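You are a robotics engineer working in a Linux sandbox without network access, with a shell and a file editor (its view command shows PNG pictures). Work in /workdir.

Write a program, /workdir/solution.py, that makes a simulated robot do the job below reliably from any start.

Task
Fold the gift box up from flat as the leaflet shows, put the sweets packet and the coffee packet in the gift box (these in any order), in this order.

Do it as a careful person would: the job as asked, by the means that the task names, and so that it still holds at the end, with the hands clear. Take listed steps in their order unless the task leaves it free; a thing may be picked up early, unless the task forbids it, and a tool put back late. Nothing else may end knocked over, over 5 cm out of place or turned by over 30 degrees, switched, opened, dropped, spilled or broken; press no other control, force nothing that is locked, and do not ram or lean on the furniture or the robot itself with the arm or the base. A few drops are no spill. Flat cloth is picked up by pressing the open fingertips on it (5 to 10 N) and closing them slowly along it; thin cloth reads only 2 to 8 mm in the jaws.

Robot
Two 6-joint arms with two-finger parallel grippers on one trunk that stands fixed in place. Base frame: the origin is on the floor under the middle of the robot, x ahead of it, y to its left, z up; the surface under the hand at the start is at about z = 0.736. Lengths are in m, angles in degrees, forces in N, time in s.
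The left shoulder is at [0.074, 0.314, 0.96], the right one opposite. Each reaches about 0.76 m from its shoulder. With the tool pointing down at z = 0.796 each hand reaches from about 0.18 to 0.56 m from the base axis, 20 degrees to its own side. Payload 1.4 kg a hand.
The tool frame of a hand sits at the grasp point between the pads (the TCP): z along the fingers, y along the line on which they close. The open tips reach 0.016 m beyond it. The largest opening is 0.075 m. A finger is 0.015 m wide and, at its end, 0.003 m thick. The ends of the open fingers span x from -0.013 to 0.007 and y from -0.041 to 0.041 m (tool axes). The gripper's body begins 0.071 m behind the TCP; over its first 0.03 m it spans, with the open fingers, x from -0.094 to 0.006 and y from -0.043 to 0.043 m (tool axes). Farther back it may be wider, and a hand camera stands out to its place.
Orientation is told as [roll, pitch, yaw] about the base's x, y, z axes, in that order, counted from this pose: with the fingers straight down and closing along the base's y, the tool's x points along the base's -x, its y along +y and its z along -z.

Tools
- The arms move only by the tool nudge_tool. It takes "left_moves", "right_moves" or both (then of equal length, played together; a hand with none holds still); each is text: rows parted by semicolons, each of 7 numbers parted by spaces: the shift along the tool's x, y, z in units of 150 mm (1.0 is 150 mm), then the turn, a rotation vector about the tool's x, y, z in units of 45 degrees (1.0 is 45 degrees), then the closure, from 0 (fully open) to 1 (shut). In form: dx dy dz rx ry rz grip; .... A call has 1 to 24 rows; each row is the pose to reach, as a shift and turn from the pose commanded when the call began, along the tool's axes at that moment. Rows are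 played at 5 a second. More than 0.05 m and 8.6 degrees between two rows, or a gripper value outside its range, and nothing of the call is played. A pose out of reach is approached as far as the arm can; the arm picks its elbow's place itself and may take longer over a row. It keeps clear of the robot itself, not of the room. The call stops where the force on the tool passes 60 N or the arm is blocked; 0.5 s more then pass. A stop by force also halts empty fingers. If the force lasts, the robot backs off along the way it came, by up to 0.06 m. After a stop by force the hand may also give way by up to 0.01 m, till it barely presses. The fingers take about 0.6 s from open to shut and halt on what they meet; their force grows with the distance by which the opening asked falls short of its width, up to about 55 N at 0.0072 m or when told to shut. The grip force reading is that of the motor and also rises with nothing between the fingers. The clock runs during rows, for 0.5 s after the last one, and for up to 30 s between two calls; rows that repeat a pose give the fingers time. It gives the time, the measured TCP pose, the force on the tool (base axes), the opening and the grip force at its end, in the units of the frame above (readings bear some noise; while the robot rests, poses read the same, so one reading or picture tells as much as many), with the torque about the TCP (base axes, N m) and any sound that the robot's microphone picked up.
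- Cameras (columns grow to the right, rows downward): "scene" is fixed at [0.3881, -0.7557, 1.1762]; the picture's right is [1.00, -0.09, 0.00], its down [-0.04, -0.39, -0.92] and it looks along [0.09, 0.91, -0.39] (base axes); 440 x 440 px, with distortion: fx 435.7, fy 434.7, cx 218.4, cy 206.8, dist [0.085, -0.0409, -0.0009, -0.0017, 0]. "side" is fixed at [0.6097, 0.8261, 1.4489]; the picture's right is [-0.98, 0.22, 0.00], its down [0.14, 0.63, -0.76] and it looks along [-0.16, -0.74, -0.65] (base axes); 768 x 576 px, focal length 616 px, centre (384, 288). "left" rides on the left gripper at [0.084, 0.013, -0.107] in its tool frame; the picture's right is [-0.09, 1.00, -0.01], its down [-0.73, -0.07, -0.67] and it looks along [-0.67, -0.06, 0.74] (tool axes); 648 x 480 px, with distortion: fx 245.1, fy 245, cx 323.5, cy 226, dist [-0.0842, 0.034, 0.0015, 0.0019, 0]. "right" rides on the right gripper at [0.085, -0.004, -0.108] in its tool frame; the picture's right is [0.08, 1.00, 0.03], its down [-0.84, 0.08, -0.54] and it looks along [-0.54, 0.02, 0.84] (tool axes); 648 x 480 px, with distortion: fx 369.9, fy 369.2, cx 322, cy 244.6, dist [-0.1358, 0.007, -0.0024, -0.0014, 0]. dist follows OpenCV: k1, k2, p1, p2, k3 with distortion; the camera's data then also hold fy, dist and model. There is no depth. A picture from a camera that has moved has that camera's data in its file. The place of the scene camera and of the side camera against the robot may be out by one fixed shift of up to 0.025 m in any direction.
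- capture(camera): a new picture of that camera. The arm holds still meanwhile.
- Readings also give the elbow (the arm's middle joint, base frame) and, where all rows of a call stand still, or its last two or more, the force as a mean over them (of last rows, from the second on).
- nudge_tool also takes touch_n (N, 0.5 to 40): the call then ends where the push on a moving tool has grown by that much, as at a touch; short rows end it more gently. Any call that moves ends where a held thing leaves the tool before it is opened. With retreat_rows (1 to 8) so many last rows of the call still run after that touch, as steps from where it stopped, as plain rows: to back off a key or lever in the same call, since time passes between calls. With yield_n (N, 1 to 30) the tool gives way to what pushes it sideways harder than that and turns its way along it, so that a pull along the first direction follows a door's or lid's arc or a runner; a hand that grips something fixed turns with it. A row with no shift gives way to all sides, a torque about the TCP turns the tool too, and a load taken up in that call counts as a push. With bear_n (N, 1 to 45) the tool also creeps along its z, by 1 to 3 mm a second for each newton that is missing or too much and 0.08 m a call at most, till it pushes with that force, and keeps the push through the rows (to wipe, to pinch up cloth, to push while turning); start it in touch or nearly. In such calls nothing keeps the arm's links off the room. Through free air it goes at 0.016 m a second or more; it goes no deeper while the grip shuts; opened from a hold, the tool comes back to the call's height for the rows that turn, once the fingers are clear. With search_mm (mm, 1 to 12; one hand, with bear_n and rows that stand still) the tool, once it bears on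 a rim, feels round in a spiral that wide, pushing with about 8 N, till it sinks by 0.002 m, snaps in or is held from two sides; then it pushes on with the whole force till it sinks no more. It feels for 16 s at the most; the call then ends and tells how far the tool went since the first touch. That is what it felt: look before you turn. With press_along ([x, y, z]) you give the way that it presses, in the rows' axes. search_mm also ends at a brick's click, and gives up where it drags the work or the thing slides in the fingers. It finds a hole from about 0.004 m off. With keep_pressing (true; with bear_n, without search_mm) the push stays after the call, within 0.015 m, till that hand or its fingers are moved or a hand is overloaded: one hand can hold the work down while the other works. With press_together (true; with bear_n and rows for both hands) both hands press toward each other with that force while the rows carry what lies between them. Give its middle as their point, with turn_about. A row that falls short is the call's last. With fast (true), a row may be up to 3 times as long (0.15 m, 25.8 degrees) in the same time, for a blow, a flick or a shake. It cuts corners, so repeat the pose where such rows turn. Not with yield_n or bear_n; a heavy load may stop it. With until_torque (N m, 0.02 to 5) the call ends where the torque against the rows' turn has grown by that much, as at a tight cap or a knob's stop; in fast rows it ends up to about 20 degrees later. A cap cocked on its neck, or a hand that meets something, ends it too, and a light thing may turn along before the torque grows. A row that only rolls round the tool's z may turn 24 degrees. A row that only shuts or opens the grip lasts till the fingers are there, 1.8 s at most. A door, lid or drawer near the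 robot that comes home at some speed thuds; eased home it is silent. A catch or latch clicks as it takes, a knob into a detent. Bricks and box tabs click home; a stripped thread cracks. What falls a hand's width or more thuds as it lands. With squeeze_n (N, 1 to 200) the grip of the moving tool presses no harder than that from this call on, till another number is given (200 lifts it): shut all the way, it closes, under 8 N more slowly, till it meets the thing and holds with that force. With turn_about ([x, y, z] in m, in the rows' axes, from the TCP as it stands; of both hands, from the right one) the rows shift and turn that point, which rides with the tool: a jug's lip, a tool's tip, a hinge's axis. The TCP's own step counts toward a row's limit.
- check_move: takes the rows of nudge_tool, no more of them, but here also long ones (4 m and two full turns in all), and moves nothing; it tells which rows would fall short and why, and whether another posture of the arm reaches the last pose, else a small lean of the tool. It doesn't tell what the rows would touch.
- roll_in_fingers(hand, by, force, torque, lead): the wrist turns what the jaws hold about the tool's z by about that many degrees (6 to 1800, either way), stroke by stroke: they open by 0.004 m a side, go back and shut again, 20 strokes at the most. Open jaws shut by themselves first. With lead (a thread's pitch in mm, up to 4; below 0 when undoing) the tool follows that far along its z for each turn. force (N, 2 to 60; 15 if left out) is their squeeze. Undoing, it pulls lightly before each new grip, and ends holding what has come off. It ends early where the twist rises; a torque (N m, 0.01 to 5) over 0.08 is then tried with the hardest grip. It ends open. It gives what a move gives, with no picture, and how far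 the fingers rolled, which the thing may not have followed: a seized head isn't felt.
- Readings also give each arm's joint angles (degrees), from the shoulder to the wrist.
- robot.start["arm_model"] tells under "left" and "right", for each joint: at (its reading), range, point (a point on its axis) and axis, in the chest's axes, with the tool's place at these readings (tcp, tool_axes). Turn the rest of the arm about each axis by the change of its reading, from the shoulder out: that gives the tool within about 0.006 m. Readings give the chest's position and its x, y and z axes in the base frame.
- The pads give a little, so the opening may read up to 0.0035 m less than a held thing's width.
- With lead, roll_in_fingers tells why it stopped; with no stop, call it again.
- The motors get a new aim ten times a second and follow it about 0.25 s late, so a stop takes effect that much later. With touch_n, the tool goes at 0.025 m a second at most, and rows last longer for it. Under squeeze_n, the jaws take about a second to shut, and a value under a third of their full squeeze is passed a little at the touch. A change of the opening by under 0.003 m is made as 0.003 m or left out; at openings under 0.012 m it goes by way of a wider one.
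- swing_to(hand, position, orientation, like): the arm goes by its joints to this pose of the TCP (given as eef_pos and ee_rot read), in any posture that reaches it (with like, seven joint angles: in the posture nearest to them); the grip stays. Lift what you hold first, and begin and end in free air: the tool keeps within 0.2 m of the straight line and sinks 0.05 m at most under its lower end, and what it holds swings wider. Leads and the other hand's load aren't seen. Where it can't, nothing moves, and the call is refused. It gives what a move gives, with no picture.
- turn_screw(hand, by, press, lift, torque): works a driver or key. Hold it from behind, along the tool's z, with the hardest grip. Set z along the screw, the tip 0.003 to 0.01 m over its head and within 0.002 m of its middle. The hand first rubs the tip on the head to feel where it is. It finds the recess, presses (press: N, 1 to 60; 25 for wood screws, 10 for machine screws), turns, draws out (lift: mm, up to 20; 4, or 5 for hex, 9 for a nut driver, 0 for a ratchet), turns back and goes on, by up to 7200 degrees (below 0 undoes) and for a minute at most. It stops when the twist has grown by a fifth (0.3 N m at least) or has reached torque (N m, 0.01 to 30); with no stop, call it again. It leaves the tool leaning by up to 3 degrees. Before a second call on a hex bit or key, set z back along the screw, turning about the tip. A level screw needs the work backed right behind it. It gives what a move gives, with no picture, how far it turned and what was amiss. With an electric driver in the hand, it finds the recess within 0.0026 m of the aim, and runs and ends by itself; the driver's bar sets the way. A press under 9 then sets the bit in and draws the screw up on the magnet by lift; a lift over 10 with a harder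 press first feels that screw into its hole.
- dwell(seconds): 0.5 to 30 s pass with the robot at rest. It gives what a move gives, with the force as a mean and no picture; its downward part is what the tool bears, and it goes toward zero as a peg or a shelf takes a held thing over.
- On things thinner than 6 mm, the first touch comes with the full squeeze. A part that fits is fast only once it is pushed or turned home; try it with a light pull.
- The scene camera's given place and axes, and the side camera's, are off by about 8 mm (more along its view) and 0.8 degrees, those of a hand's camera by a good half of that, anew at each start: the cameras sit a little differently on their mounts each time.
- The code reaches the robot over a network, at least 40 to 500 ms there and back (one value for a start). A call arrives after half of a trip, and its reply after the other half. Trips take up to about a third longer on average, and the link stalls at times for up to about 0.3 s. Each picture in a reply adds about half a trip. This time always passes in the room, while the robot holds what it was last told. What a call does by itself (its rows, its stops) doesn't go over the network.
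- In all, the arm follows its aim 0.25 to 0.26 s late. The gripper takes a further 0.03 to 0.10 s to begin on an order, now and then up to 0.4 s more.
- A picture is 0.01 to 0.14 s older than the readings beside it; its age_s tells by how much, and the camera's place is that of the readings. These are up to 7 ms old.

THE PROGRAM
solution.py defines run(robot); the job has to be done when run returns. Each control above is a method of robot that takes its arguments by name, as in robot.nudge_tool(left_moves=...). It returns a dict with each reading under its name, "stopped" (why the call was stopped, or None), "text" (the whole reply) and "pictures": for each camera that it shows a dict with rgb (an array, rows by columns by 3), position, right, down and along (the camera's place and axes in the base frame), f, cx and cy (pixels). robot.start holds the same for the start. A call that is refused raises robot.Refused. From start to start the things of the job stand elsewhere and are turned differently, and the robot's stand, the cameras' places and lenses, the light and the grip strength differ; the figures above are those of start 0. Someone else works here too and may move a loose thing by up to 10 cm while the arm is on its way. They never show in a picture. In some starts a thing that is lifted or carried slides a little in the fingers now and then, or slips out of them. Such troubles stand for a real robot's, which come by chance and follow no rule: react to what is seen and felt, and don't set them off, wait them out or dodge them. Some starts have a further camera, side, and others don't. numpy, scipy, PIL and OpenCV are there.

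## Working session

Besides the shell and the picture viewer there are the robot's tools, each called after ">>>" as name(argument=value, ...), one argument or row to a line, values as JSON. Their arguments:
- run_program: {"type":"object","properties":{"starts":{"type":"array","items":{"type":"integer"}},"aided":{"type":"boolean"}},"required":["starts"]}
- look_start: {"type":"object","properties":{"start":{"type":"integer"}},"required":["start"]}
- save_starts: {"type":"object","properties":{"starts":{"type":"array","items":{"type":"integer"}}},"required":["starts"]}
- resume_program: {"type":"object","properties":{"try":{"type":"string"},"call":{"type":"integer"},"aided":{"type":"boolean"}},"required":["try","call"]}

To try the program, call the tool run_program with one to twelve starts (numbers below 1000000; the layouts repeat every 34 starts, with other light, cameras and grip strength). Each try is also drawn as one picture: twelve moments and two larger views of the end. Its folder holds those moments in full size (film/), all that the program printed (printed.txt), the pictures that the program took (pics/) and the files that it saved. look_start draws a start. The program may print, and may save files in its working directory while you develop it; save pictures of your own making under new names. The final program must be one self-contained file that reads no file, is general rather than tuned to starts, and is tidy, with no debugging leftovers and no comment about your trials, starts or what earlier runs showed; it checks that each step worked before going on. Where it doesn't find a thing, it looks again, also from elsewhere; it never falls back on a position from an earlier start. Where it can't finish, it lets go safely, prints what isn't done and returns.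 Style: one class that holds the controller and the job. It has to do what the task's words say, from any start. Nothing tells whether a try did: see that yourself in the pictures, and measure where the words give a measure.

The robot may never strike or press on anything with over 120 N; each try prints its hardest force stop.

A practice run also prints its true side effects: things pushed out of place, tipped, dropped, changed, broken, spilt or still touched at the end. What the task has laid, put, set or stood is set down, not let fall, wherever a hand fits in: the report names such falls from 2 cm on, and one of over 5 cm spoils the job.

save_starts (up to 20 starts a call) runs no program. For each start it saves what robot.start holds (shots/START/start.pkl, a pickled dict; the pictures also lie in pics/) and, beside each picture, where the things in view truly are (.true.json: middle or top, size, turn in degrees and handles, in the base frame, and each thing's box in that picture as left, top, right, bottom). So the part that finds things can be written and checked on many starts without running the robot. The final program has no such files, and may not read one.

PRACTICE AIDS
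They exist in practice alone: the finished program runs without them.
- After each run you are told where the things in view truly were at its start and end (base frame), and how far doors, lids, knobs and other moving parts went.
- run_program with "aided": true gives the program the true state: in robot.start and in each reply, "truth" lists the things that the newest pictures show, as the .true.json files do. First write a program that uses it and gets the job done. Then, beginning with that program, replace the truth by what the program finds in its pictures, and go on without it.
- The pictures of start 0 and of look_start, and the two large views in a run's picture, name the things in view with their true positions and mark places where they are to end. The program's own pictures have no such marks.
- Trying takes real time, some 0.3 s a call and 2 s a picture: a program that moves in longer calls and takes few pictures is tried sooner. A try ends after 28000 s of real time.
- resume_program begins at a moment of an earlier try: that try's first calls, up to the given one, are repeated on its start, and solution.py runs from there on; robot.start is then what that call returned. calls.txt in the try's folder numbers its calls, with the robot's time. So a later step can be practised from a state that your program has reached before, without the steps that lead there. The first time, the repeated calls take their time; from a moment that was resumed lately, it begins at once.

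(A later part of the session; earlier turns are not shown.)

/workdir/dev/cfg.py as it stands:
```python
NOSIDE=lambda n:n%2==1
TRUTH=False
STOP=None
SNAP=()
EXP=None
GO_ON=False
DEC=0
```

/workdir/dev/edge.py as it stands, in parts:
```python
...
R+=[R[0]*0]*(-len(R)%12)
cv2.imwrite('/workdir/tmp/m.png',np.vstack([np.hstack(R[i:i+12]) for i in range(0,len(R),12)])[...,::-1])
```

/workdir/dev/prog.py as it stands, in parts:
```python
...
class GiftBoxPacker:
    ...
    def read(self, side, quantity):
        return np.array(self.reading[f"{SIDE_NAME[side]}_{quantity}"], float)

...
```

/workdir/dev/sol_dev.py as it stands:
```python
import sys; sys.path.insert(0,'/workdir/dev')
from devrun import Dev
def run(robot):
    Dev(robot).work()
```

View /workdir/runs/058_start59/film.png

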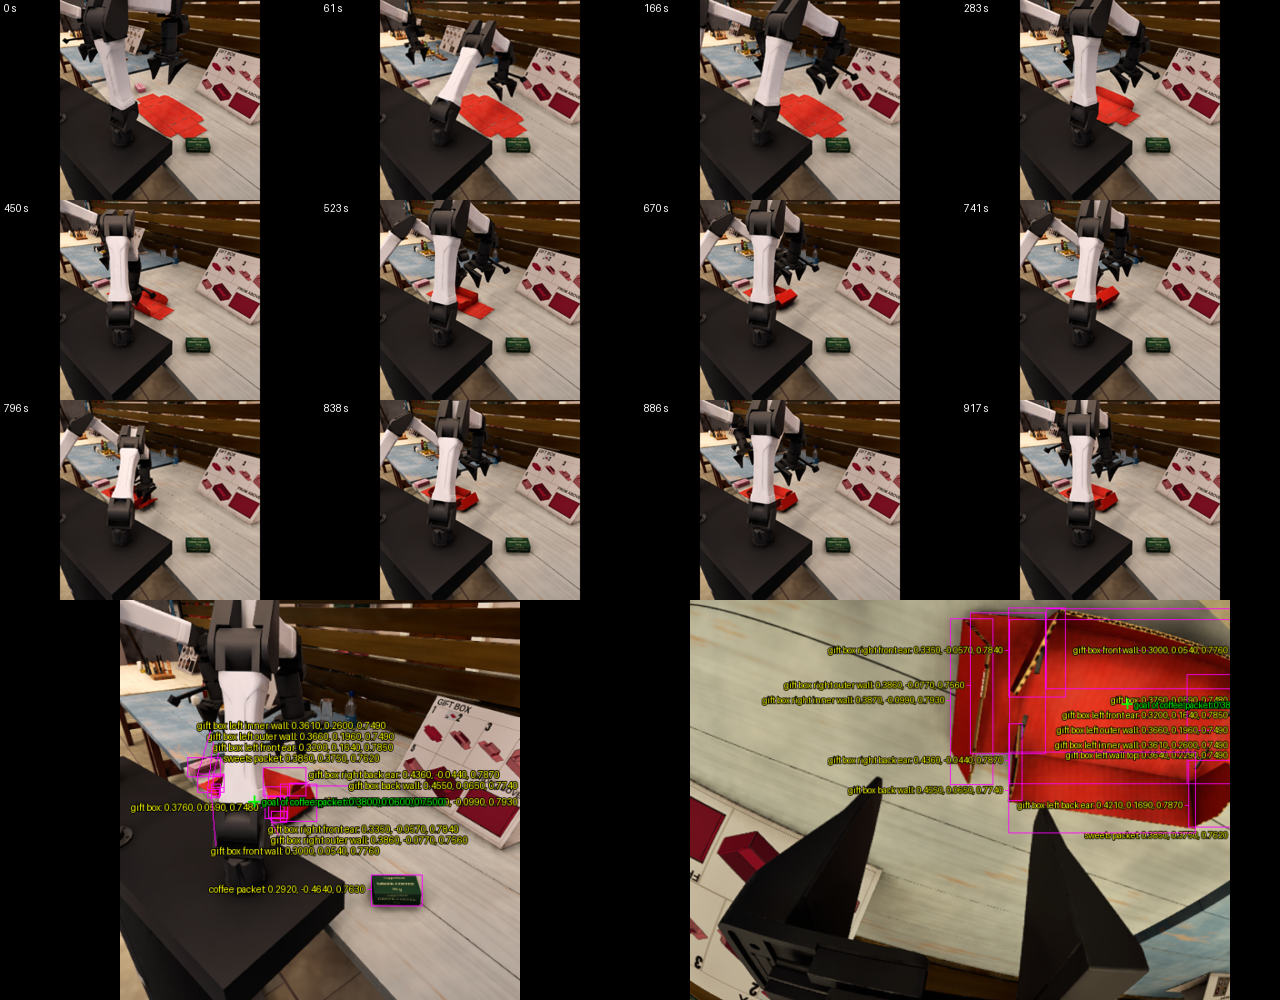

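```bash
cd /workdir && cp solution.py tmp/fallback_058.py; for f in runs/05[67]*/log.txt; do grep -B3 "\[press\]" $f | grep -E "press|stroke|narrow" | sed -E 's/ [0-9]+s / /; s/W\[[^]]*\] //' | cut -c1-130 | grep press | sed "s/^/${f:5:11}/"; done; head -c 1500 runs/058_start37/calls.txt; ls runs/058_start37/pics | head -60 | tr '\n' ' '
```

```text
056_start57  54[press] m[0,-1,0] L[86,91|1,0,0] R[90,90|90,86,93] |r [1,-105,56] lag[-1,3,6] F[0,2,27] w11
056_start57  78[press] m[0,0,0] L[90,90|90,85,94] R[90,90|90,86,93] |l [-2,103,57] lag[2,-1,5] F[-1,0,28] w11
056_start60  76[press] m[0,0,0] L[84,60|1,1,1] R[90,90|90,87,92] |r [-1,-105,55] lag[2,2,7] F[0,1,28] w10
056_start62  77[press] m[0,0,0] L[87,86|1,0,0] R[90,90|90,92,88] |r [-2,-104,56] lag[2,1,6] F[0,0,28] w10
056_start62  102[press] m[0,-1,0] L[90,90|90,87,92] R[90,90|90,91,88] |l [-2,105,56] lag[2,-3,6] F[1,-1,28] w11
056_start64  58[press] m[0,0,0] L[84,92|1,0,0] R[90,90|90,88,91] |r [0,-107,58] lag[0,4,4] F[1,1,28] w11
056_start64  72[press] m[1,1,0] L[90,90|90,88,91] R[90,90|90,88,91] |l [-3,104,54] lag[3,-2,8] F[0,1,27] w11
057_start41  87[press] m[0,0,0] L[83,91|1,0,0] R[90,90|90,92,88] |r [3,-100,60] lag[-3,0,2] F[0,-1,22] w11
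057_start41  100[press] m[1,0,0] L[90,90|90,93,88] R[90,90|90,92,87] |l [-1,102,57] lag[1,-2,5] F[0,0,20] w12
057_start55  63[press] m[0,0,0] L[84,91|1,0,0] R[90,90|90,93,87] |r [1,-101,60] lag[-1,1,2] F[-2,0,22] w11
057_start55  76[press] m[0,0,0] L[90,90|90,84,96] R[90,90|90,92,87] |l [0,102,60] lag[0,-2,2] F[3,-1,22] w11
057_start60  62[press] m[0,0,0] L[85,90|1,0,0] R[90,90|90,88,92] |r [0,-102,59] lag[0,2,3] F[2,1,21] w11
057_start60  81[press] m[0,1,0] L[90,90|90,90,90] R[90,90|90,88,92] |l [1,100,60] lag[-1,0,2] F[-3,1,22] w11
057_start62  64[press] m[0,-1,0] L[84,88|1,0,0] R[90,90|90,70,107] |r [2,-102,61] lag[-2,1,1] F[2,0,22] w11
057_start62  69[press] m[1,0,0] L[84,88|1,0,0] R[90,90|90,82,97] |r [1,-103,60] lag[-1,2,2] F[-2,-2,22] w11
057_start62  84[press] m[0,0,0] L[90,90|90,90,89] R[90,90|90,82,97] |l [2,102,59] lag[-2,-2,3] F[0,-2,23] w11
057_start63  64[press] m[0,0,0] L[85,88|1,0,0] R[90,90|90,86,93] |r [0,-100,58] lag[0,0,4] F[1,0,21] w11
057_start63  77[press] m[0,0,0] L[90,90|90,84,95] R[90,90|90,86,93] |l [3,103,60] lag[-3,-3,2] F[1,0,22] w11
1 0.8 s swing_to
2 1.7 s swing_to
3 5.9 s nudge_tool
4 6.1 s capture
5 6.3 s capture
6 6.6 s capture
7 6.8 s capture
8 10.3 s nudge_tool
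9 10.5 s capture
10 10.7 s capture
11 11.0 s capture
12 11.2 s capture
13 14.6 s nudge_tool
14 14.7 s capture
15 15.0 s capture
16 15.2 s capture
17 15.5 s capture
18 19.1 s nudge_tool
19 19.2 s capture
20 19.4 s capture
21 19.7 s capture
22 20.0 s capture
23 22.5 s nudge_tool
24 22.6 s capture
25 22.9 s capture
26 23.1 s capture
27 23.4 s capture
28 27.2 s nudge_tool
29 31.3 s nudge_tool
30 33.3 s nudge_tool
31 33.5 s capture
32 35.5 s nudge_tool
33 36.5 s nudge_tool
34 38.2 s nudge_tool
35 41.3 s nudge_tool
36 42.2 s swing_to
37 43.0 s swing_to
38 45.9 s nudge_tool
39 46.1 s capture
40 46.3 s capture
41 46.6 s capture
42 46.8 s capture
43 50.3 s nudge_tool
44 54.4 s nudge_tool
45 57.3 s nudge_tool
46 57.5 s capture
47 59.5 s nudge_tool
48 60.4 s nudge_tool
49 62.1 s nudge_tool
50 63.1 s nudge_tool
51 64.9 s nudge_tool
52 66.2 s nudge_tool
53 67.4 s nudge_tool
54 70.9 s nudge_tool
55 72.4 s nudge_tool
56 73.6 s nudge_tool
57 74.9 s nudge_tool
58 76.2 s nudge_tool
59 76.3 s capture
60 80.6 s nudge_tool
61 80.8 s capture
62 81.0 s capture
63 81.2 s capture
64 81.5 s capture
65 84.8 s nudge_tool
66 87.7 s nudge_tool
67 89.6 s nudge_tool
68 91.9 s nudge_tool
69 93.5 s nudge_tool
70 99.0 s nudge_tool
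71 100.3 s nudge_tool
72 102.8 s nudge_tool
73 103.6 s nudge_tool
74 104.9 s nudge_tool
75 106.2 s nudge_tool
76 109.1 s nudge_tool
77 109.2 s capt000_left.json 000_left.png 000_right.json 000_right.png 000_scene.json 000_scene.png 000_side.json 000_side.png 005_scene.json 005_scene.png 006_side.json 006_side.png 007_left.json 007_left.png 008_right.json 008_right.png 010_scene.json 010_scene.png 011_side.json 011_side.png 012_left.json 012_left.png 013_right.json 013_right.png 015_scene.json 015_scene.png 016_side.json 016_side.png 017_left.json 017_left.png 018_right.json 018_right.png 020_scene.json 020_scene.png 021_side.json 021_side.png 022_left.json 022_left.png 023_right.json 023_right.png 025_scene.json 025_scene.png 026_side.json 026_side.png 027_left.json 027_left.png 028_right.json 028_right.png 033_right.json 033_right.png 043_scene.json 043_scene.png 044_side.json 044_side.png 045_left.json 045_left.png 046_right.json 046_right.png 051_right.json 051_right.png 
```

```bash
cd /workdir && ls runs/058_start51/pics/*.png | sed 's/.*\///' | sed -n 24,44p | tr '\n' ' '; cat > dev/pp.py <<'EOF'
"""pp.py COLS RUN:n RUN:n ... montage of pics"""
import sys,cv2,glob,numpy as np
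n=int(sys.argv[1]); T=[]
for a in sys.argv[2:]:
    run,k=a.split(':')
    for j in k.split(','):
        f=glob.glob(f'/workdir/runs/{run}/pics/{int(j):03d}_*.png')[0]; im=cv2.resize(cv2.imread(f),(1600//n,1200//n),interpolation=cv2.INTER_AREA); cv2.putText(im,f.split('/')[-1],(4,16),0,0.55,(0,255,255),2); T.append(im)
T+=[T[0]*0]*(-len(T)%n); cv2.imwrite('/workdir/tmp/m.png',np.vstack([np.hstack(T[i:i+n]) for i in range(0,len(T),n)]))
EOF
```

```text
031_right.png 037_left.png 047_scene.png 048_side.png 049_left.png 050_right.png 056_left.png 073_left.png 075_scene.png 076_side.png 077_left.png 078_right.png 095_scene.png 096_side.png 097_left.png 098_right.png 114_scene.png 115_side.png 116_left.png 117_right.png 133_scene.png 
```

```bash
cd /workdir && python3 dev/pp.py 4 058_start37:26,33,44,51 058_start51:29,37,48,56
```

```text
(no output)
```

View /workdir/tmp/m.png

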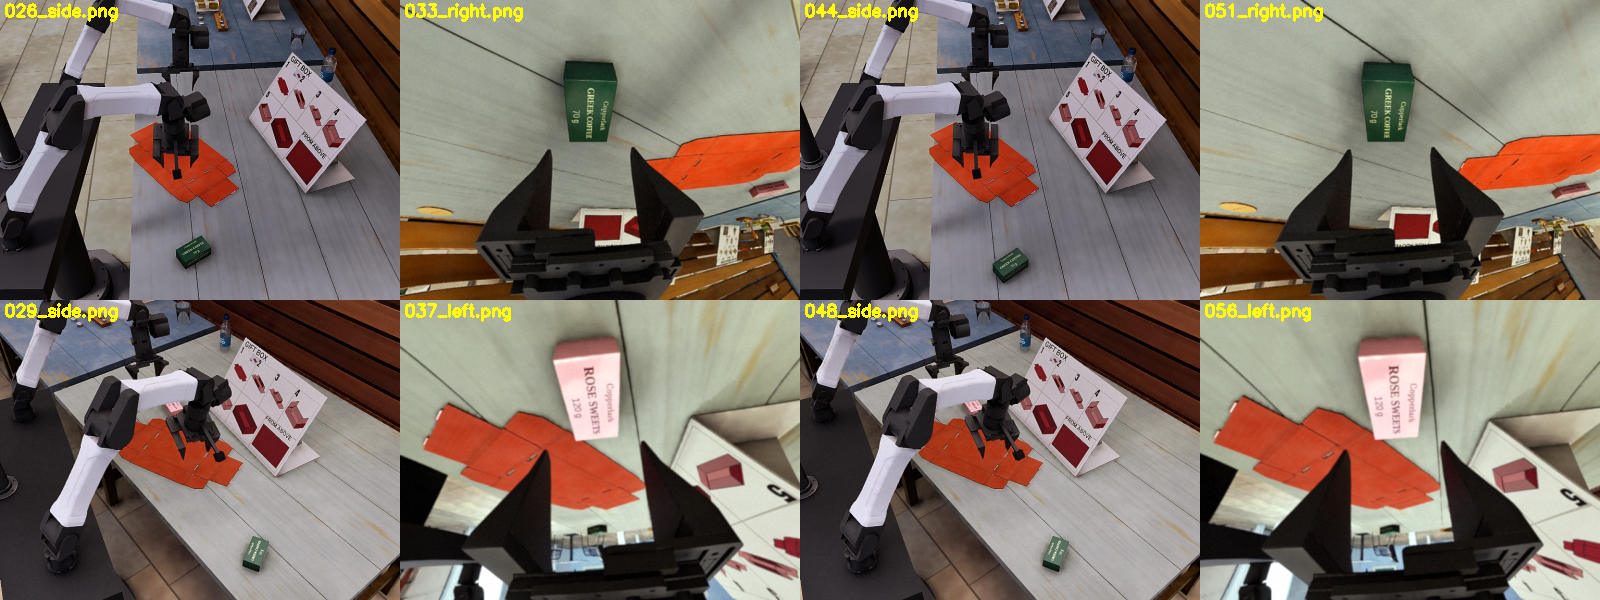

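```bash
cd /workdir && sed -i 's/^NOSIDE=.*/NOSIDE=lambda n:n%2==1 and n!=59/' dev/cfg.py && cp dev/sol_dev.py solution.py
```

```text
(no output)
```

>>> run_program(
  starts=[59],
  aided=true,
)

```text
start 59: the program ran to its end; ended at 782 s after 506 calls; force stops 2, the hardest at 166 N; side effects: none; picture: runs/059_start59/film.png
truly, at the start (base frame, m): gift box middle [0.41, -0.206, 0.748], turned -103.0 degrees; sweets packet middle [0.509, 0.112, 0.762], turned -115.0 degrees; gift box inside top [0.414, -0.207, 0.75], turned -103.0 degrees; coffee packet middle [0.292, -0.464, 0.763], turned -51.0 degrees; gift box right front ear middle [0.287, -0.315, 0.748], turned to 0.0 degrees (shut 90.0, open 0.0); gift box right outer wall middle [0.379, -0.34, 0.748], turned to 0.0 degrees (shut 90.0, open 0.0); gift box front wall middle [0.317, -0.184, 0.748], turned to 0.0 degrees (shut 90.0, open 0.0); gift box right wall top middle [0.371, -0.371, 0.748], turned to 0.0 degrees (shut 90.0, open 0.0); gift box right inner wall middle [0.364, -0.402, 0.748], turned to 0.0 degrees (shut 90.0, open 0.0); gift box right back ear middle [0.471, -0.358, 0.748], turned to 0.0 degrees (shut 90.0, open 0.0); gift box back wall middle [0.503, -0.228, 0.748], turned to 0.0 degrees (shut 90.0, open 0.0); gift box left front ear middle [0.349, -0.053, 0.748], turned to 0.0 degrees (shut 90.0, open 0.0); gift box left outer wall middle [0.442, -0.072, 0.748], turned to 0.0 degrees (shut 90.0, open 0.0); gift box left wall top middle [0.449, -0.04, 0.748], turned to 0.0 degrees (shut 90.0, open 0.0); gift box left back ear middle [0.533, -0.096, 0.748], turned to 0.0 degrees (shut 90.0, open 0.0); gift box left inner wall middle [0.457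, -0.009, 0.748], turned to 0.0 degrees (shut 90.0, open 0.0)
truly, at the end (base frame, m): gift box middle [0.385, -0.001, 0.748], turned -89.0 degrees; sweets packet middle [0.383, 0.046, 0.765], turned -179.0 degrees; gift box inside top [0.389, -0.001, 0.75], turned -89.0 degrees; coffee packet middle [0.383, -0.046, 0.766], turned 1.0 degrees; gift box right wall top middle [0.387, -0.106, 0.806], turned to 90.6 degrees (shut 90.0, open 0.0); gift box left wall top middle [0.383, 0.104, 0.807], turned to 86.8 degrees (shut 90.0, open 0.0); gift box right outer wall middle [0.387, -0.109, 0.778], turned to 89.5 degrees (shut 90.0, open 0.0); gift box left outer wall middle [0.383, 0.108, 0.778], turned to 89.5 degrees (shut 90.0, open 0.0); gift box right inner wall middle [0.387, -0.102, 0.778], turned to 88.7 degrees (shut 90.0, open 0.0); gift box left inner wall middle [0.383, 0.101, 0.778], turned to 92.5 degrees (shut 90.0, open 0.0); gift box right back ear middle [0.424, -0.105, 0.777], turned to 89.6 degrees (shut 90.0, open 0.0); gift box left front ear middle [0.346, 0.104, 0.777], turned to 89.6 degrees (shut 90.0, open 0.0); gift box left back ear middle [0.42, 0.105, 0.777], turned to 89.6 degrees (shut 90.0, open 0.0); gift box back wall middle [0.452, 0.0, 0.778], turned to 89.4 degrees (shut 90.0, open 0.0); gift box front wall middle [0.318, -0.002, 0.778], turned to 89.4 degrees (shut 90.0, open 0.0); leaflet middle [0.75, -0.419, 0.88], turned -111.0 degrees
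truly, parts that move: gift box right front ear turns from 90 (shut) to 0 (open) degrees: 0 at the start, -7.3 to 145.6 on the way, 89.6 at the end; gift box right outer wall turns from 90 (shut) to 0 (open) degrees: 0 at the start, 0 to 90.4 on the way, 89.5 at the end; gift box front wall turns from 90 (shut) to 0 (open) degrees: 0 at the start, 0 to 139.9 on the way, 89.4 at the end; gift box right wall top turns from 90 (shut) to 0 (open) degrees: 0 at the start, -1.4 to 98.1 on the way, 90.6 at the end; gift box right inner wall turns from 90 (shut) to 0 (open) degrees: 0 at the start, -1.4 to 103.1 on the way, 88.7 at the end; gift box right back ear turns from 90 (shut) to 0 (open) degrees: 0 at the start, 0 to 155.5 on the way, 89.6 at the end; gift box back wall turns from 90 (shut) to 0 (open) degrees: 0 at the start, 0 to 111.7 on the way, 89.4 at the end; gift box left front ear turns from 90 (shut) to 0 (open) degrees: 0 at the start, -7.3 to 144.8 on the way, 89.6 at the end
```

```bash
cd /workdir && python3 dev/sum.py 059; python3 dev/sum.py 059 59 0 200 | grep -v "^find\|^under" | cut -c1-150 | tail -75
```

```text
59: edge 264 puttsa:0 raislw:4 <stopped in row 13 (right hand): the force on the tool passed its limit at 60 N (the readin> {stopped in row 13 (right hand): the force on the tool passed} 8 13 18 23 28 35 40 45 creanw:52 foldfle:62 foldnle:64 foldnre:67 foldfre:70 lockre:73 rollreo:74 <heard: click, click> lockle:85 rollleo:86 <heard: click, click> <stopped in row 9 (left hand): the force on the tool passed its limit at 166 N (the reading> {stopped in row 9 (left hand): the force on the tool passed i} packp:98 104 DONE time 781 real 1168 cpu 46 qmin 0.59
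  68[pinched] m[2,3,0] tilt1 W[85,61] L[83,89] |l [-64,57,36] lag[-4,3,-2] F[-6,3,1] w2
look33 q0.79 [393,5,0] W[84,60] L[83,88] err[3,-5,-1] z-3
  69[ear] m[0,1,0] W[87,61] R[146,0] |r [-39,-69,43] lag[-7,-3,-2] F[8,2,-2] w0
look34 q0.80 [394,5,1] W[85,60] L[83,88] R[82,0] err[4,-6,-1] z-3
== 70 folding the far right ear
look35 q0.82 [393,5,1] W[81,60] L[83,88] R[82,0] err[3,-6,-1] z-3
  71[pinched] m[2,0,1] W[82,88] R[84,0] |l [70,57,40] lag[-2,3,-6] F[9,-2,2] w2
look36 q0.72 [395,3,1] W[80,87] L[83,87] R[82,0] err[3,-7,-1] z-3
  72[ear] m[0,0,0] W[82,89] R[84,155] |r [46,-79,43] lag[-2,6,-3] F[-8,-6,1] w0
look37 q0.73 [395,3,1] W[80,87] L[83,87] R[81,90] err[3,-7,-1] z-3
== 73 locking the right end
== 74 rolling the right end over
look38 q0.59 [398,32,1] W[78,88] L[82,88] R[84,92] err[6,-4,0] z-3 TRUE W[82,89] L[83,89|3,0,0] R[84,89]
look39 q0.63 [398,34,0] W[77,87] L[84,89] R[86,94] err[6,-2,0] z-3 TRUE W[82,89] L[83,89|3,0,0] R[84,89]
  75[lift] m[-7,22,1] W[82,88] L[83,89|1,0,0] R[84,89|9,5,5] |r [21,-207,24] lag[0,2,4] F[7,-5,-4] w0
  76[swung] m[-1,2,1] R[84,89|60,6,5] |r [30,-153,80] lag[-3,4,8] F[8,-2,-3] w0
  77[back] m[0,5,1] R[84,89|39,2,2] |r [26,-156,17] lag[-3,-1,0] F[1,-2,3] w0
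  78[upright] m[-1,7,1] W[81,88] R[90,91|90,-1,-1] |r [19,-107,39] lag[2,0,5] F[8,-6,-4] w0
  79[rolled] m[-1,2,1] W[85,88] R[89,90|88,92,40] |r [-5,-74,35] lag[-3,3,0] F[-3,0,5] w46
  80[deep] m[-1,6,1] W[86,88] R[90,90|89,98,55] |r [-8,-108,13] lag[1,-2,1] F[0,-1,6] w35
  81[narrow] m[-1,5,1] W[84,88] R[90,90|90,76,103] |r [-3,-113,10] lag[-5,-1,2] F[5,4,-1] w13
  82[top] m[-1,5,1] R[90,90|90,78,102] |r [-4,-108,37] lag[-4,-6,-10] F[2,1,-4] w13
   !! heard: click, click
  83[stroke] m[-1,5,1] W[87,88] R[90,90|90,81,99] |r [-4,-110,3] lag[-5,-1,4] F[2,2,11] w10
look40 q0.66 [390,51,0] W[85,87] L[83,87] R[84,94|88,73,104] err[5,-7,-1] z-3 TRUE W[88,88] L[83,89|1,0,0] R[90,90|90,81,98]
look41 q0.65 [389,51,0] W[85,86] L[83,88] R[83,94|89,73,104] err[4,-7,-1] z-3 TRUE W[88,88] L[83,89|1,0,0] R[90,90|90,81,98]
  84[press] m[0,0,0] W[88,88] R[90,90|90,91,89] |r [-1,-99,59] lag[1,-1,3] F[2,2,21] w11
look42 q0.66 [388,50,0] W[87,88] L[82,86] R[89,89|89,83,96] err[2,-8,-1] z-3 TRUE W[88,88] L[83,89|1,0,0] R[90,90|90,91,89]
look43 q0.65 [388,51,0] W[87,88] L[83,87] R[89,89|89,83,96] err[2,-7,-1] z-3 TRUE W[88,88] L[83,89|1,0,0] R[90,90|90,91,89]
== 85 locking the left end
== 86 rolling the left end over
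look44 q0.68 [388,4,0] W[87,88] L[82,86] R[89,89|89,83,96] err[3,-8,-1] z-3 TRUE W[88,88] L[83,89|1,0,0] R[90,90|90,91,89]
look45 q0.80 [384,4,1] W[86,87] L[82,85] R[89,89|89,83,96] err[2,-8,-1] z-3 TRUE W[88,88] L[83,89] R[90,90|90,91,89]
  87[pinched] m[4,0,0] L[83,89] |r [71,-56,37] lag[-4,-5,-3] F[7,3,0] w2
look46 q0.80 [395,-48,1] W[86,87] L[83,86] R[89,89|89,83,96] err[2,-9,-1] z-2 TRUE W[88,89] L[83,89] R[90,90|90,91,89]
  88[lift] m[-9,-13,0] tilt2 W[88,89] L[83,89|9,5,4] |l [21,207,23] lag[1,-2,5] F[6,2,-6] w0
  89[swung] m[0,-3,0] tilt2 L[86,89|61,6,5] |l [34,142,79] lag[-2,-5,9] F[8,2,-3] w0
  90[back] m[-2,-2,0] tilt2 L[83,89|34,2,1] |l [23,164,15] lag[-3,-3,2] F[2,1,3] w0
  91[upright] m[-1,-5,0] tilt2 L[89,89|87,1,1] |l [21,104,40] lag[2,0,4] F[0,4,-5] w0
  92[rolled] m[0,-1,0] W[88,87] L[90,90|89,99,35] |l [-5,76,34] lag[-4,-4,1] F[-3,0,4] w48
  93[deep] m[0,-5,0] L[90,90|89,98,51] |l [-6,104,14] lag[-3,6,0] F[0,-1,5] w36
  94[narrow] m[0,-4,-1] L[90,90|90,78,101] |l [-3,110,12] lag[-5,4,0] F[3,-4,-1] w13
  95[top] m[0,-4,-1] W[88,88] L[90,90|90,79,100] |l [-3,107,36] lag[-5,6,-9] F[-2,1,-3] w13
   !! heard: click, click
   !! stopped in row 9 (left hand): the force on the tool passed its limit at 166 N (the readings are from after the stop); the commanded pose is now 
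PRINT Setback with rolling the left end over: stopped in row 9 (left hand): the force on the tool passed its limit at 166 N (the readings are from aft
look47 q0.82 [388,-57,0] W[86,87] L[82,82|87,55,114] R[89,89|88,83,96] err[2,-7,-1] z-2 TRUE W[89,88] L[90,90|90,83,97] R[90,90|90,91,89]
  96[pinched] m[3,-1,0] tilt1 W[89,89] L[90,90|90,83,97] |r [70,-56,37] lag[-2,-4,-3] F[7,2,2] w2
look52 q0.75 [395,-55,0] W[86,87] L[82,82|87,53,114] R[89,89|88,83,96] err[3,-7,-1] z-2 TRUE W[89,89] L[90,90|90,83,97] R[90,90|90,91,89]
  97[press] m[0,0,0] W[89,88] L[90,90|90,87,92] |l [-3,103,60] lag[3,-3,2] F[1,-2,23] w11
look53 q0.74 [395,-55,0] W[89,88] L[89,89|89,83,96] R[89,89|89,83,96] err[3,-7,-1] z-2 TRUE W[89,89] L[90,90|90,87,92] R[90,90|90,91,89]
look54 q0.65 [391,-9,0] W[88,88] L[89,89|89,83,96] R[89,89|88,83,96] err[4,-8,-1] z-2 TRUE W[89,89] L[90,90|90,87,92] R[90,90|90,91,89]
look55 q0.70 [391,-8,0] W[88,88] L[89,89|89,83,96] R[89,89|88,83,96] err[4,-7,-1] z-2 TRUE W[89,89] L[90,90|90,87,92] R[90,90|90,91,89]
look56 q0.72 [388,-9,0] W[88,88] L[89,89|88,83,96] R[89,89|88,83,96] err[3,-8,-1] z-2 TRUE W[89,89] L[90,90|90,87,92] R[90,90|90,91,89]
== 98 packing the packets
  99[lowered] m[0,0,0] W[89,89] |l [-8,370,19] lag[-5,1,0] F[1,-1,4] w75
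  100[gripped] m[0,0,0] |l [-12,371,9] lag[-1,0,0] F[-1,-1,-5] w50
look58 q0.73 [387,-9,0] W[88,88] L[89,89|88,83,96] R[89,89|88,83,96] err[2,-8,-1] z-2 TRUE W[89,89] L[90,90|90,87,92] R[90,90|90,91,89]
look59 q0.72 [387,-9,0] W[88,88] L[89,89|88,83,96] R[89,89|88,83,96] err[2,-8,-1] z-2 TRUE W[89,89] L[90,90|90,87,92] R[90,90|90,91,89]
  101[set down] m[0,0,0] |l [-1,45,14] lag[1,0,-6] F[-2,0,5] w50
look60 q0.72 [388,-9,0] W[88,88] L[89,89|88,82,96] R[89,89|88,82,96] err[3,-8,-1] z-2 TRUE W[89,89] L[90,90|90,87,92] R[90,90|90,91,89]
  102[inbox sweets 1.66 -2 52] m[0,0,0] |l [0,110,2] lag[-1,-1,-2] F[5,-3,0] w75
  103[inbox coffee -0.27 -56 90] m[0,0,0] |l [0,110,2] lag[-1,-1,-2] F[5,-3,0] w75
== 104 packing the packets
  105[lowered] m[0,0,0] |r [-102,-474,19] lag[-2,4,0] F[1,1,4] w75
  106[gripped] m[0,0,0] |r [-105,-471,9] lag[0,2,0] F[0,-1,6] w51
look64 q0.76 [387,-9,0] W[88,88] L[89,89|88,82,96] R[89,89|88,82,96] err[2,-8,-1] z-2 TRUE W[89,89] L[90,90|90,87,92] R[90,90|90,91,89]
look65 q0.77 [388,-9,0] W[88,88] L[89,89|88,82,96] R[89,89|88,82,96] err[3,-8,-1] z-2 TRUE W[89,89] L[90,90|90,87,92] R[90,90|90,91,89]
  107[set down] m[0,0,0] |r [1,-44,12] lag[-1,-1,-4] F[1,1,3] w51
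look66 q0.73 [388,-10,0] W[88,88] L[89,89|87,82,96] R[89,89|88,82,96] err[3,-9,-1] z-2 TRUE W[89,89] L[90,90|90,87,92] R[90,90|90,91,89]
  108[inbox sweets 1.58 -2 52] m[0,0,0] |l [1,115,-2] lag[-1,-2,1] F[-7,3,-3] w75
  109[inbox coffee 1.37 -4 -54] m[0,0,0] |l [1,115,-2] lag[-1,-2,1] F[-7,3,-3] w75
DONE
time 781 real 1168 cpu 46
```

```bash
cd /workdir; cat > dev/strokes.py <<'EOF'
import sys,re,glob
for f in sorted(glob.glob(f'/workdir/runs/{sys.argv[1]}/log.txt')):
    L=open(f).read().split('\n'); o=''
    for i,l in enumerate(L):
        m=re.search(r'(\d+)\[(deep|narrow|top|stroke|press)\].*\|(.) \[(-?\d+),(-?\d+),(-?\d+)\] lag\[\S+,(-?\d+)\] F\[\S+,(-?\d+)\] w(\d+)',l)
        if 'heard' in l: o+=' CLICK'
        if m:
            a=re.search(m[3].upper()+r'\[[-\d,]+\|([^\]]+)\]',l); a=a[1] if a else ''; a=a[3:] if a.startswith('90,') else a
            if m[2]=='deep': o+=f'\n{f[14:17]}_{f[23:-8]}#{m[1]}{m[3]}'
            else: o+=f' {m[2][0]}({a} z{m[6]}'+(f' F{m[8]} w{m[9]})' if m[2]=='stroke' else ')')
    print(o,end='')
print()
EOF
python3 dev/strokes.py '05[679]*'; python3 dev/sum.py 059 59 0 52 | grep -v "^find\|^under" | cut -c1-120 | head -70
```

```text
056_57#47r t(89,80,84 z33) s(89,79,91 z24 F29 w15) t(89,75,97 z30) s(70,105 z19 F26 w12) t(89,74,95 z25) CLICK s(83,98 z0 F21 w9) p(86,93 z56)
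056_57#63l t(89,92,71 z37) s(89,92,71 z27 F30 w17) t(89,91,72 z36) s(89,91,72 z25 F28 w17) t(89,92,69 z36) s(89,87,78 z23 F28 w18)
056_57#73l t(89,78,92 z26) s(71,105 z14 F24 w13) t(70,106 z32) CLICK s(82,98 z2 F21 w10) p(85,94 z57)
056_60#59r t(89,96,65 z29) s(89,96,66 z6 F20 w27) t(89,74,98 z20) s(89,73,99 z2 F21 w17) t(89,75,92 z24)
056_60#69r t(89,76,95 z23) s(89,72,101 z2 F21 w16) t(70,109 z31) s(75,104 z2 F21 w10) t(76,103 z33) CLICK s(82,98 z2 F21 w10) p(87,92 z55)
056_60#85l t(22,95,2 z34)
056_60#94l t(23,59,1 z30) s(3,59,1 z2 F21 w8) t(14,59,1 z31) s(3,59,1 z2 F23 w8) t(12,59,1 z31) s(3,59,1 z2 F22 w10)
056_60#107l t(6,144,7 z34) s(0,148,7 z23 F31 w12) t(5,150,6 z31) s(0,151,10 z19 F28 w13) t(0,157,10 z32) s(0,158,10 z1 F21 w10)
056_60#120l t(17,94,2 z49)
056_60#129l t(12,94,1 z33) s(2,94,1 z1 F20 w9) t(12,94,1 z35) s(1,94,1 z1 F20 w10) t(12,93,1 z32) s(1,93,1 z1 F20 w10)
056_60#142l t(17,94,2 z48) s(17,94,2 z31 F33 w10) t(17,94,2 z46) s(17,94,2 z31 F32 w10) t(17,94,2 z45) s(4,94,1 z2 F21 w10)
056_60#157l t(12,89,1 z33) s(3,89,1 z1 F22 w10) t(8,89,1 z32) s(3,89,1 z1 F22 w8) t(8,89,1 z32) s(3,89,1 z1 F23 w10)
056_60#170l t(12,91,1 z31) s(0,91,1 z1 F22 w10) t(7,91,1 z33) s(2,91,1 z1 F20 w8) t(7,91,1 z33) s(3,91,1 z1 F21 w10)
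056_60#183l t(11,92,1 z34) s(2,92,1 z1 F21 w10) t(4,92,1 z32) s(2,91,1 z1 F21 w10) t(5,90,1 z33) s(2,90,1 z1 F20 w10)
056_60#196l t(9,106,9 z68) s(0,92,1 z1 F24 w10) t(4,91,1 z35) s(2,91,1 z1 F20 w10) t(4,89,0 z33) s(1,89,0 z1 F20 w10)
056_60#209l t(3,98,8 z64) s(4,100,10 z19 F29 w8) t(15,119,-1 z34)
056_60#220l t(0,145,4 z28) s(0,146,3 z21 F29 w20) t(0,146,3 z28) s(0,149,2 z19 F29 w20) t(5,147,4 z30) s(0,148,4 z21 F29 w15)
056_60#235l t(1,147,4 z29) s(0,150,4 z21 F29 w13) t(4,150,5 z30) s(0,151,5 z20 F30 w10) t(6,148,5 z31) s(0,150,6 z19 F29 w13)
056_60#248l t(7,147,4 z33) s(0,150,4 z22 F29 w11) t(5,151,5 z29) s(0,156,8 z16 F27 w15) t(2,156,7 z29) s(2,94,1 z0 F22 w8)
056_60#261l t(6,147,4 z32) s(0,150,4 z22 F29 w12) t(6,151,4 z31) s(0,156,7 z17 F27 w14) t(10,147,6 z32) s(0,150,6 z21 F29 w9)
056_60#274l t(8,147,4 z33) s(0,152,5 z20 F29 w11) t(6,149,5 z32) s(0,153,5 z19 F29 w10) t(3,156,6 z29) s(3,94,1 z0 F21 w10)
056_60#287l t(10,93,1 z33) s(3,93,1 z0 F22 w8) t(10,93,1 z35) s(2,93,1 z0 F20 w10) t(10,93,1 z33) s(2,93,1 z0 F20 w10)
056_60#300l t(10,92,1 z31) s(3,92,1 z0 F20 w10) t(10,92,1 z31) s(2,92,1 z0 F21 w8) t(10,92,1 z32) s(2,92,1 z0 F21 w9)
056_60#315l t(10,92,1 z32) s(2,92,1 z0 F21 w9) t(10,92,1 z33) s(1,92,1 z0 F21 w8) t(10,92,1 z32) s(2,92,1 z0 F21 w10)
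056_60#328l t(15,91,1 z32) s(2,91,1 z0 F22 w10) t(14,91,1 z34) s(3,91,1 z0 F21 w9) t(13,91,1 z33) s(3,91,1 z0 F19 w10)
056_60#341l t(14,93,1 z31) s(3,93,1 z0 F22 w8) t(14,93,1 z32) s(2,93,1 z0 F21 w9) t(13,93,1 z33) s(3,93,1 z0 F18 w10)
056_60#354l t(14,94,1 z34) s(2,94,1 z0 F19 w8) t(13,94,1 z33) s(2,94,1 z0 F20 w9) t(13,94,1 z35) s(2,94,1 z0 F20 w10)
056_60#367l t(7,148,4 z31) s(0,151,6 z19 F28 w13) t(8,148,5 z32) s(0,154,5 z19 F28 w10) t(3,157,6 z33) s(0,151,9 z18 F28 w13)
056_60#380l t(10,93,1 z31) s(3,93,1 z0 F20 w9) t(10,93,1 z34) s(2,93,1 z0 F22 w8) t(10,93,1 z33) s(2,93,1 z0 F25 w12)
056_62#62r t(89,92,70 z30) s(89,92,70 z21 F29 w19) t(89,90,73 z30) s(89,90,73 z20 F28 w19) t(89,90,74 z28) s(89,90,74 z22 F29 w19)
056_62#72r t(89,73,94 z28) s(89,74,98 z17 F27 w15) t(70,109 z32) CLICK s(84,97 z2 F23 w9) p(92,88 z56)
056_62#86l t(89,84,82 z34) s(89,84,82 z24 F30 w16) t(89,85,80 z35) s(89,84,82 z25 F30 w16) t(89,86,79 z28) s(89,79,90 z20 F28 w17)
056_62#96l t(70,109 z33) s(74,106 z2 F22 w9) t(76,103 z32) CLICK s(83,97 z17 F28 w10) p(87,92 z56)
056_64#51r t(89,91,72 z29) s(89,82,85 z3 F20 w22) t(70,106 z34) s(76,104 z4 F23 w10) t(78,101 z33) CLICK s(83,98 z4 F18 w10) p(88,91 z58)
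056_64#67l t(89,98,62 z32) s(89,98,63 z9 F24 w25) CLICK t(82,97 z32) s(85,95 z-1 F20 w10) p(88,91 z54)
057_41#81r n(70,106 z11) t(70,106 z31) s(78,103 z4 F14 w10) t(79,101 z34) CLICK s(82,98 z4 F12 w10) p(92,88 z60)
057_41#96l n(70,106 z8) t(70,107 z36) CLICK s(82,99 z1 F11 w9) p(93,88 z57)
057_55#59r n(71,104 z13) t(71,105 z30) CLICK s(81,99 z4 F6 w10) p(93,87 z60)
057_55#72l n(71,105 z12) t(70,106 z27) CLICK s(82,99 z4 F11 w10) p(84,96 z60)
057_60#58r n(71,104 z12) t(71,105 z24) CLICK s(80,100 z3 F11 w9) p(88,92 z59)
057_60#71l n(70,107 z14) t(70,108 z38) s(69,111 z27 F22 w8) t(71,105 z33) s(70,107 z21 F19 w11) t(70,108 z35) s(69,111 z28 F24 w9) t(71,104 z33) CLICK s(82,99 z3 F12 w10) p(90,90 z60)
057_62#54r n(70,108 z13) t(70,108 z33) s(69,111 z27 F23 w8) t(71,104 z30) s(70,108 z23 F21 w10) t(70,109 z31) s(70,110 z27 F23 w8) t(71,104 z31) s(70,108 z22 F21 w10) p(70,107 z61) n(71,106 z7) t(70,106 z34) CLICK s(82,98 z10 F15 w10) p(82,97 z60)
057_62#78l n(70,108 z11) t(70,109 z39) s(77,103 z3 F14 w8) t(78,101 z37) CLICK s(82,99 z18 F18 w10) p(90,89 z59)
057_63#60r n(70,106 z10) t(70,106 z36) CLICK s(82,98 z2 F12 w9) p(86,93 z58)
057_63#73l n(70,106 z12) t(70,106 z26) CLICK s(81,100 z4 F12 w10) p(84,95 z60)
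059_59#80r n(76,103 z10) t(78,102 z37) CLICK s(81,99 z3 F11 w10) p(91,89 z59)
059_59#93l n(78,101 z12) t(79,100 z36) CLICK p(87,92 z60)
== 0 putting the sweets aside
  1[lowered] m[0,0,0] W[0,0] |l [26,334,22] lag[-2,2,-3] F[2,-2,3] w75
  2[gripped] m[0,0,0] |l [25,334,10] lag[-1,2,-1] F[2,-1,4] w50
  3[set down] m[0,0,0] |l [-159,556,10] lag[1,2,-5] F[-2,-2,9] w50
look12 q0.85 [413,-212,-14] W[0,0] err[3,-6,-1] z-2
== 4 raising the long walls
  5[far 74 False] m[0,0,0] |r [9,-15,2] lag[-3,-1,-1] F[-8,-1,-2] w75
  6[landed] m[0,0,0] |r [85,-44,-9] lag[6,-3,10] F[0,0,29] w74
  7[sq] m[0,0,0] |r [92,-45,-3] lag[0,0,4] F[-2,0,21] w58
   !! stopped in row 13 (right hand): the force on the tool passed its limit at 60 N (the readings are from after the st
PRINT Setback with raising the long walls: stopped in row 13 (right hand): the force on the tool passed its limit at 60 
look13 q0.83 [407,-210,-15] W[0,0] err[2,-6,-1] z-3
== 8 raising the long walls
  9[far 69 False] m[0,0,0] |r [6,-17,-1] lag[2,-1,2] F[-7,1,-3] w75
  10[landed] m[0,0,0] |r [83,-43,-9] lag[8,-4,10] F[-5,0,29] w74
  11[sq] m[0,0,0] |r [90,-44,-2] lag[1,-1,4] F[1,-1,21] w59
  12[roll] m[1,0,0] tilt1 W[0,4] |r [51,-43,-8] lag[14,-5,12] F[-1,1,28] w44
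look18 q0.85 [407,-211,-15] W[0,3] err[2,-7,-1] z-3
== 13 raising the long walls
  14[far 69 False] m[0,0,0] W[0,5] |r [0,-17,-2] lag[2,-1,3] F[0,1,-3] w75
  15[landed] m[0,0,0] |r [86,-44,-8] lag[8,-3,10] F[-2,0,29] w74
  16[sq] m[2,-1,0] tilt4 L[0,0|1,0,0] R[0,0|1,0,0] |r [96,-45,-2] lag[-1,0,4] F[-3,0,22] w57
  17[roll] m[3,-1,0] tilt3 W[0,4] |r [56,-44,-8] lag[11,-3,12] F[0,0,30] w46
look19 q0.84 [409,-211,-15] W[0,3] err[2,-7,-1] z-3
== 18 raising the long walls
  19[far 71 False] m[0,0,0] W[0,5] |r [-1,-15,0] lag[2,-2,1] F[-1,2,-4] w75
  20[landed] m[0,0,0] |r [86,-45,-9] lag[8,-3,10] F[-1,1,29] w74
  21[sq] m[2,-1,0] tilt5 |r [95,-43,-3] lag[-1,-2,4] F[-1,0,23] w57
  22[roll] m[2,0,0] tilt3 W[0,4] |r [55,-45,-8] lag[12,-3,12] F[0,0,29] w46
look20 q0.85 [411,-212,-15] W[0,3] err[2,-8,-1] z-3
== 23 raising the long walls
  24[far 73 False] m[0,0,0] W[0,6] |r [-1,-14,1] lag[1,-2,0] F[1,0,-4] w75
  25[landed] m[0,0,0] |r [86,-43,-9] lag[8,-4,10] F[0,0,30] w74
  26[sq] m[2,-1,0] tilt2 |r [94,-44,-3] lag[0,-1,4] F[-2,0,20] w57
  27[roll] m[2,-1,0] W[0,34] |r [58,-42,-6] lag[9,-5,10] F[1,0,31] w54
look21 q0.85 [412,-212,-15] W[0,13] err[1,-7,-1] z-3
== 28 raising the long walls
  29[far -128 False] m[0,0,0] W[0,13] |r [-1,-14,1] lag[1,-2,1] F[-1,1,-4] w75
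  30[down] m[0,0,0] |r [97,-60,7] lag[-9,2,0] F[9,-3,-2] w62
  31[sq] m[0,0,0] W[0,15] |r [104,-59,10] lag[-1,-1,-4] F[-1,1,3] w28
  32[up] m[-4,-1,0] W[0,70] |r [78,-58,50] lag[-6,-1,-2] F[10,-2,2] w4
  33[114] m[-4,-1,0] W[0,112] |r [42,-58,51] lag[4,-4,-7] F[0,-1,12] w2
  34[drawn] m[-11,-13,-1] W[0,85] |r [58,-64,51] lag[10,4,-3] F[-8,-4,2] w2
look22 q0.83 [378,-61,-1] W[0,60] err[3,-5,-1] z-3
== 35 raising the long walls
  36[near 25 False] m[0,0,0] W[0,62] |l [7,122,0] lag[0,1,0] F[-7,4,-2] w75
  37[landed] m[0,0,0] |l [-101,50,-1] lag[7,-5,3] F[0,0,32] w75
  38[sq] m[0,0,0] |l [-98,48,0] lag[4,-3,2] F[-3,2,30] w66
  39[roll] m[-1,0,0] W[6,62] |l [-61,47,-2] lag[1,-2,4] F[0,1,29] w44
look23 q0.82 [378,-61,-2] W[6,61] err[3,-5,-1] z-3
== 40 raising the long walls
  41[near 26 False] m[0,0,0] |l [2,107,2] lag[-4,0,-1] F[6,-2,2] w75
  42[landed] m[0,0,0] |l [-102,48,-1] lag[7,-3,3] F[3,-2,33] w74
  43[sq] m[-1,0,0] W[6,61] |l [-96,45,4] lag[2,0,-2] F[-1,0,24] w64
  44[roll] m[-1,0,0] W[38,61] |l [-67,47,-1] lag[5,-2,3] F[-2,0,30] w54
look24 q0.83 [380,-61,-2] W[14,60] err[3,-5,-1] z-2
== 45 raising the long walls
  46[near -97 False] m[0,0,0] W[15,61] |r [0,-104,0] lag[0,-4,1] F[6,-1,1] w75
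  47[down] m[0,0,0] |r [-99,-62,8] lag[12,2,0] F[-7,-2,8] w62
  48[sq] m[6,0,-1] W[20,61] |r [-104,-57,16] lag[1,-3,-9] F[-3,-1,8] w27
  49[up] m[6,0,-1] W[80,61] |r [-73,-58,51] lag[-1,-2,-4] F[-8,-2,5] w3
  50[114] m[6,1,-1] W[114,61] |r [-46,-61,46] lag[-1,1,-2] F[-7,-1,6] w2
  51[drawn] m[5,-23,-2] W[88,61] |r [-69,-78,51] lag[1,18,-3] F[-6,-6,5] w2
look25 q0.80 [399,-21,-2] W[62,60] err[3,-6,-1] z-2
== 52 creasing the near wall
```

```bash
cd /workdir && awk '$2>560 && $2<800 {printf "%s:%s%s ", $1,$2,substr($4,1,1)}' runs/058_start59/calls.txt | cut -c1-1800; echo; ls runs/058_start59/pics/*.png | sed 's/.*\///; s/.png//' | tail -75 | tr '\n' ' '
```

```text
347:560.6n 348:564.8n 349:567.9n 350:570.5n 351:571.3n 352:573.2n 353:576.2n 354:577.0n 355:578.9n 356:580.3n 357:583.7n 358:585.6n 359:587.0n 360:589.9n 361:591.8n 362:593.2n 363:596.1n 364:597.9n 365:599.2n 366:600.8n 367:604.7n 368:604.8c 369:605.0c 370:605.2c 371:608.9n 372:609.1c 373:609.3c 374:609.5c 375:613.3n 376:613.4c 377:613.6c 378:613.8c 379:622.4n 380:623.9n 381:626.6n 382:631.1n 383:634.1n 384:637.5n 385:639.0n 386:641.9n 387:643.7n 388:645.1n 389:648.0n 390:649.9n 391:651.3n 392:654.2n 393:656.0n 394:657.5n 395:660.3n 396:662.8n 397:663.7n 398:664.9n 399:666.4n 400:670.2n 401:670.4c 402:670.6c 403:670.8c 404:674.2n 405:674.4c 406:674.6c 407:674.8c 408:678.3n 409:678.4c 410:678.6c 411:678.8c 412:687.0n 413:688.4n 414:690.9n 415:695.4n 416:698.5n 417:700.9n 418:702.3n 419:705.2n 420:707.0n 421:709.0n 422:711.8n 423:713.7n 424:715.1n 425:718.0n 426:719.8n 427:721.2n 428:724.1n 429:725.9n 430:727.2n 431:728.7n 432:732.6n 433:732.7c 434:732.9c 435:733.1c 436:736.5n 437:736.7c 438:736.9c 439:737.1c 440:740.4n 441:740.5c 442:740.8c 443:741.0c 444:746.3n 445:747.7n 446:749.6n 447:749.7c 448:750.0c 449:750.2c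 450:752.3n 451:752.5c 452:752.7c 453:752.9c 454:755.0n 455:755.2c 456:755.4c 457:755.6c 458:763.8n 459:765.2n 460:766.7n 461:768.3n 462:773.2n 463:776.1n 464:781.5n 465:783.8n 466:789.3n 467:793.4n 468:796.4n 469:798.9n 

359_scene 360_side 361_right 365_scene 366_side 367_right 399_scene 400_side 401_right 403_scene 404_side 405_right 407_scene 408_side 409_right 433_scene 434_side 435_right 437_scene 438_side 439_right 441_scene 442_side 443_right 466_scene 467_side 468_right 470_scene 471_side 472_right 474_scene 475_side 476_right 480_scene 481_side 482_right 484_scene 485_side 486_right 488_scene 489_side 490_right 519_scene 520_side 521_right 523_scene 524_side 525_right 527_scene 528_side 529_right 534_scene 535_side 536_left 537_right 539_scene 540_side 541_left 542_right 544_scene 545_side 546_left 547_right 551_scene 552_side 553_left 554_right 556_scene 557_side 558_left 559_right 561_scene 562_side 563_left 564_right 
```

```bash
cd /workdir && python3 dev/pp.py 5 058_start59:366,400,434,467,481,367,401,435,468,482
```

```text
(no output)
```

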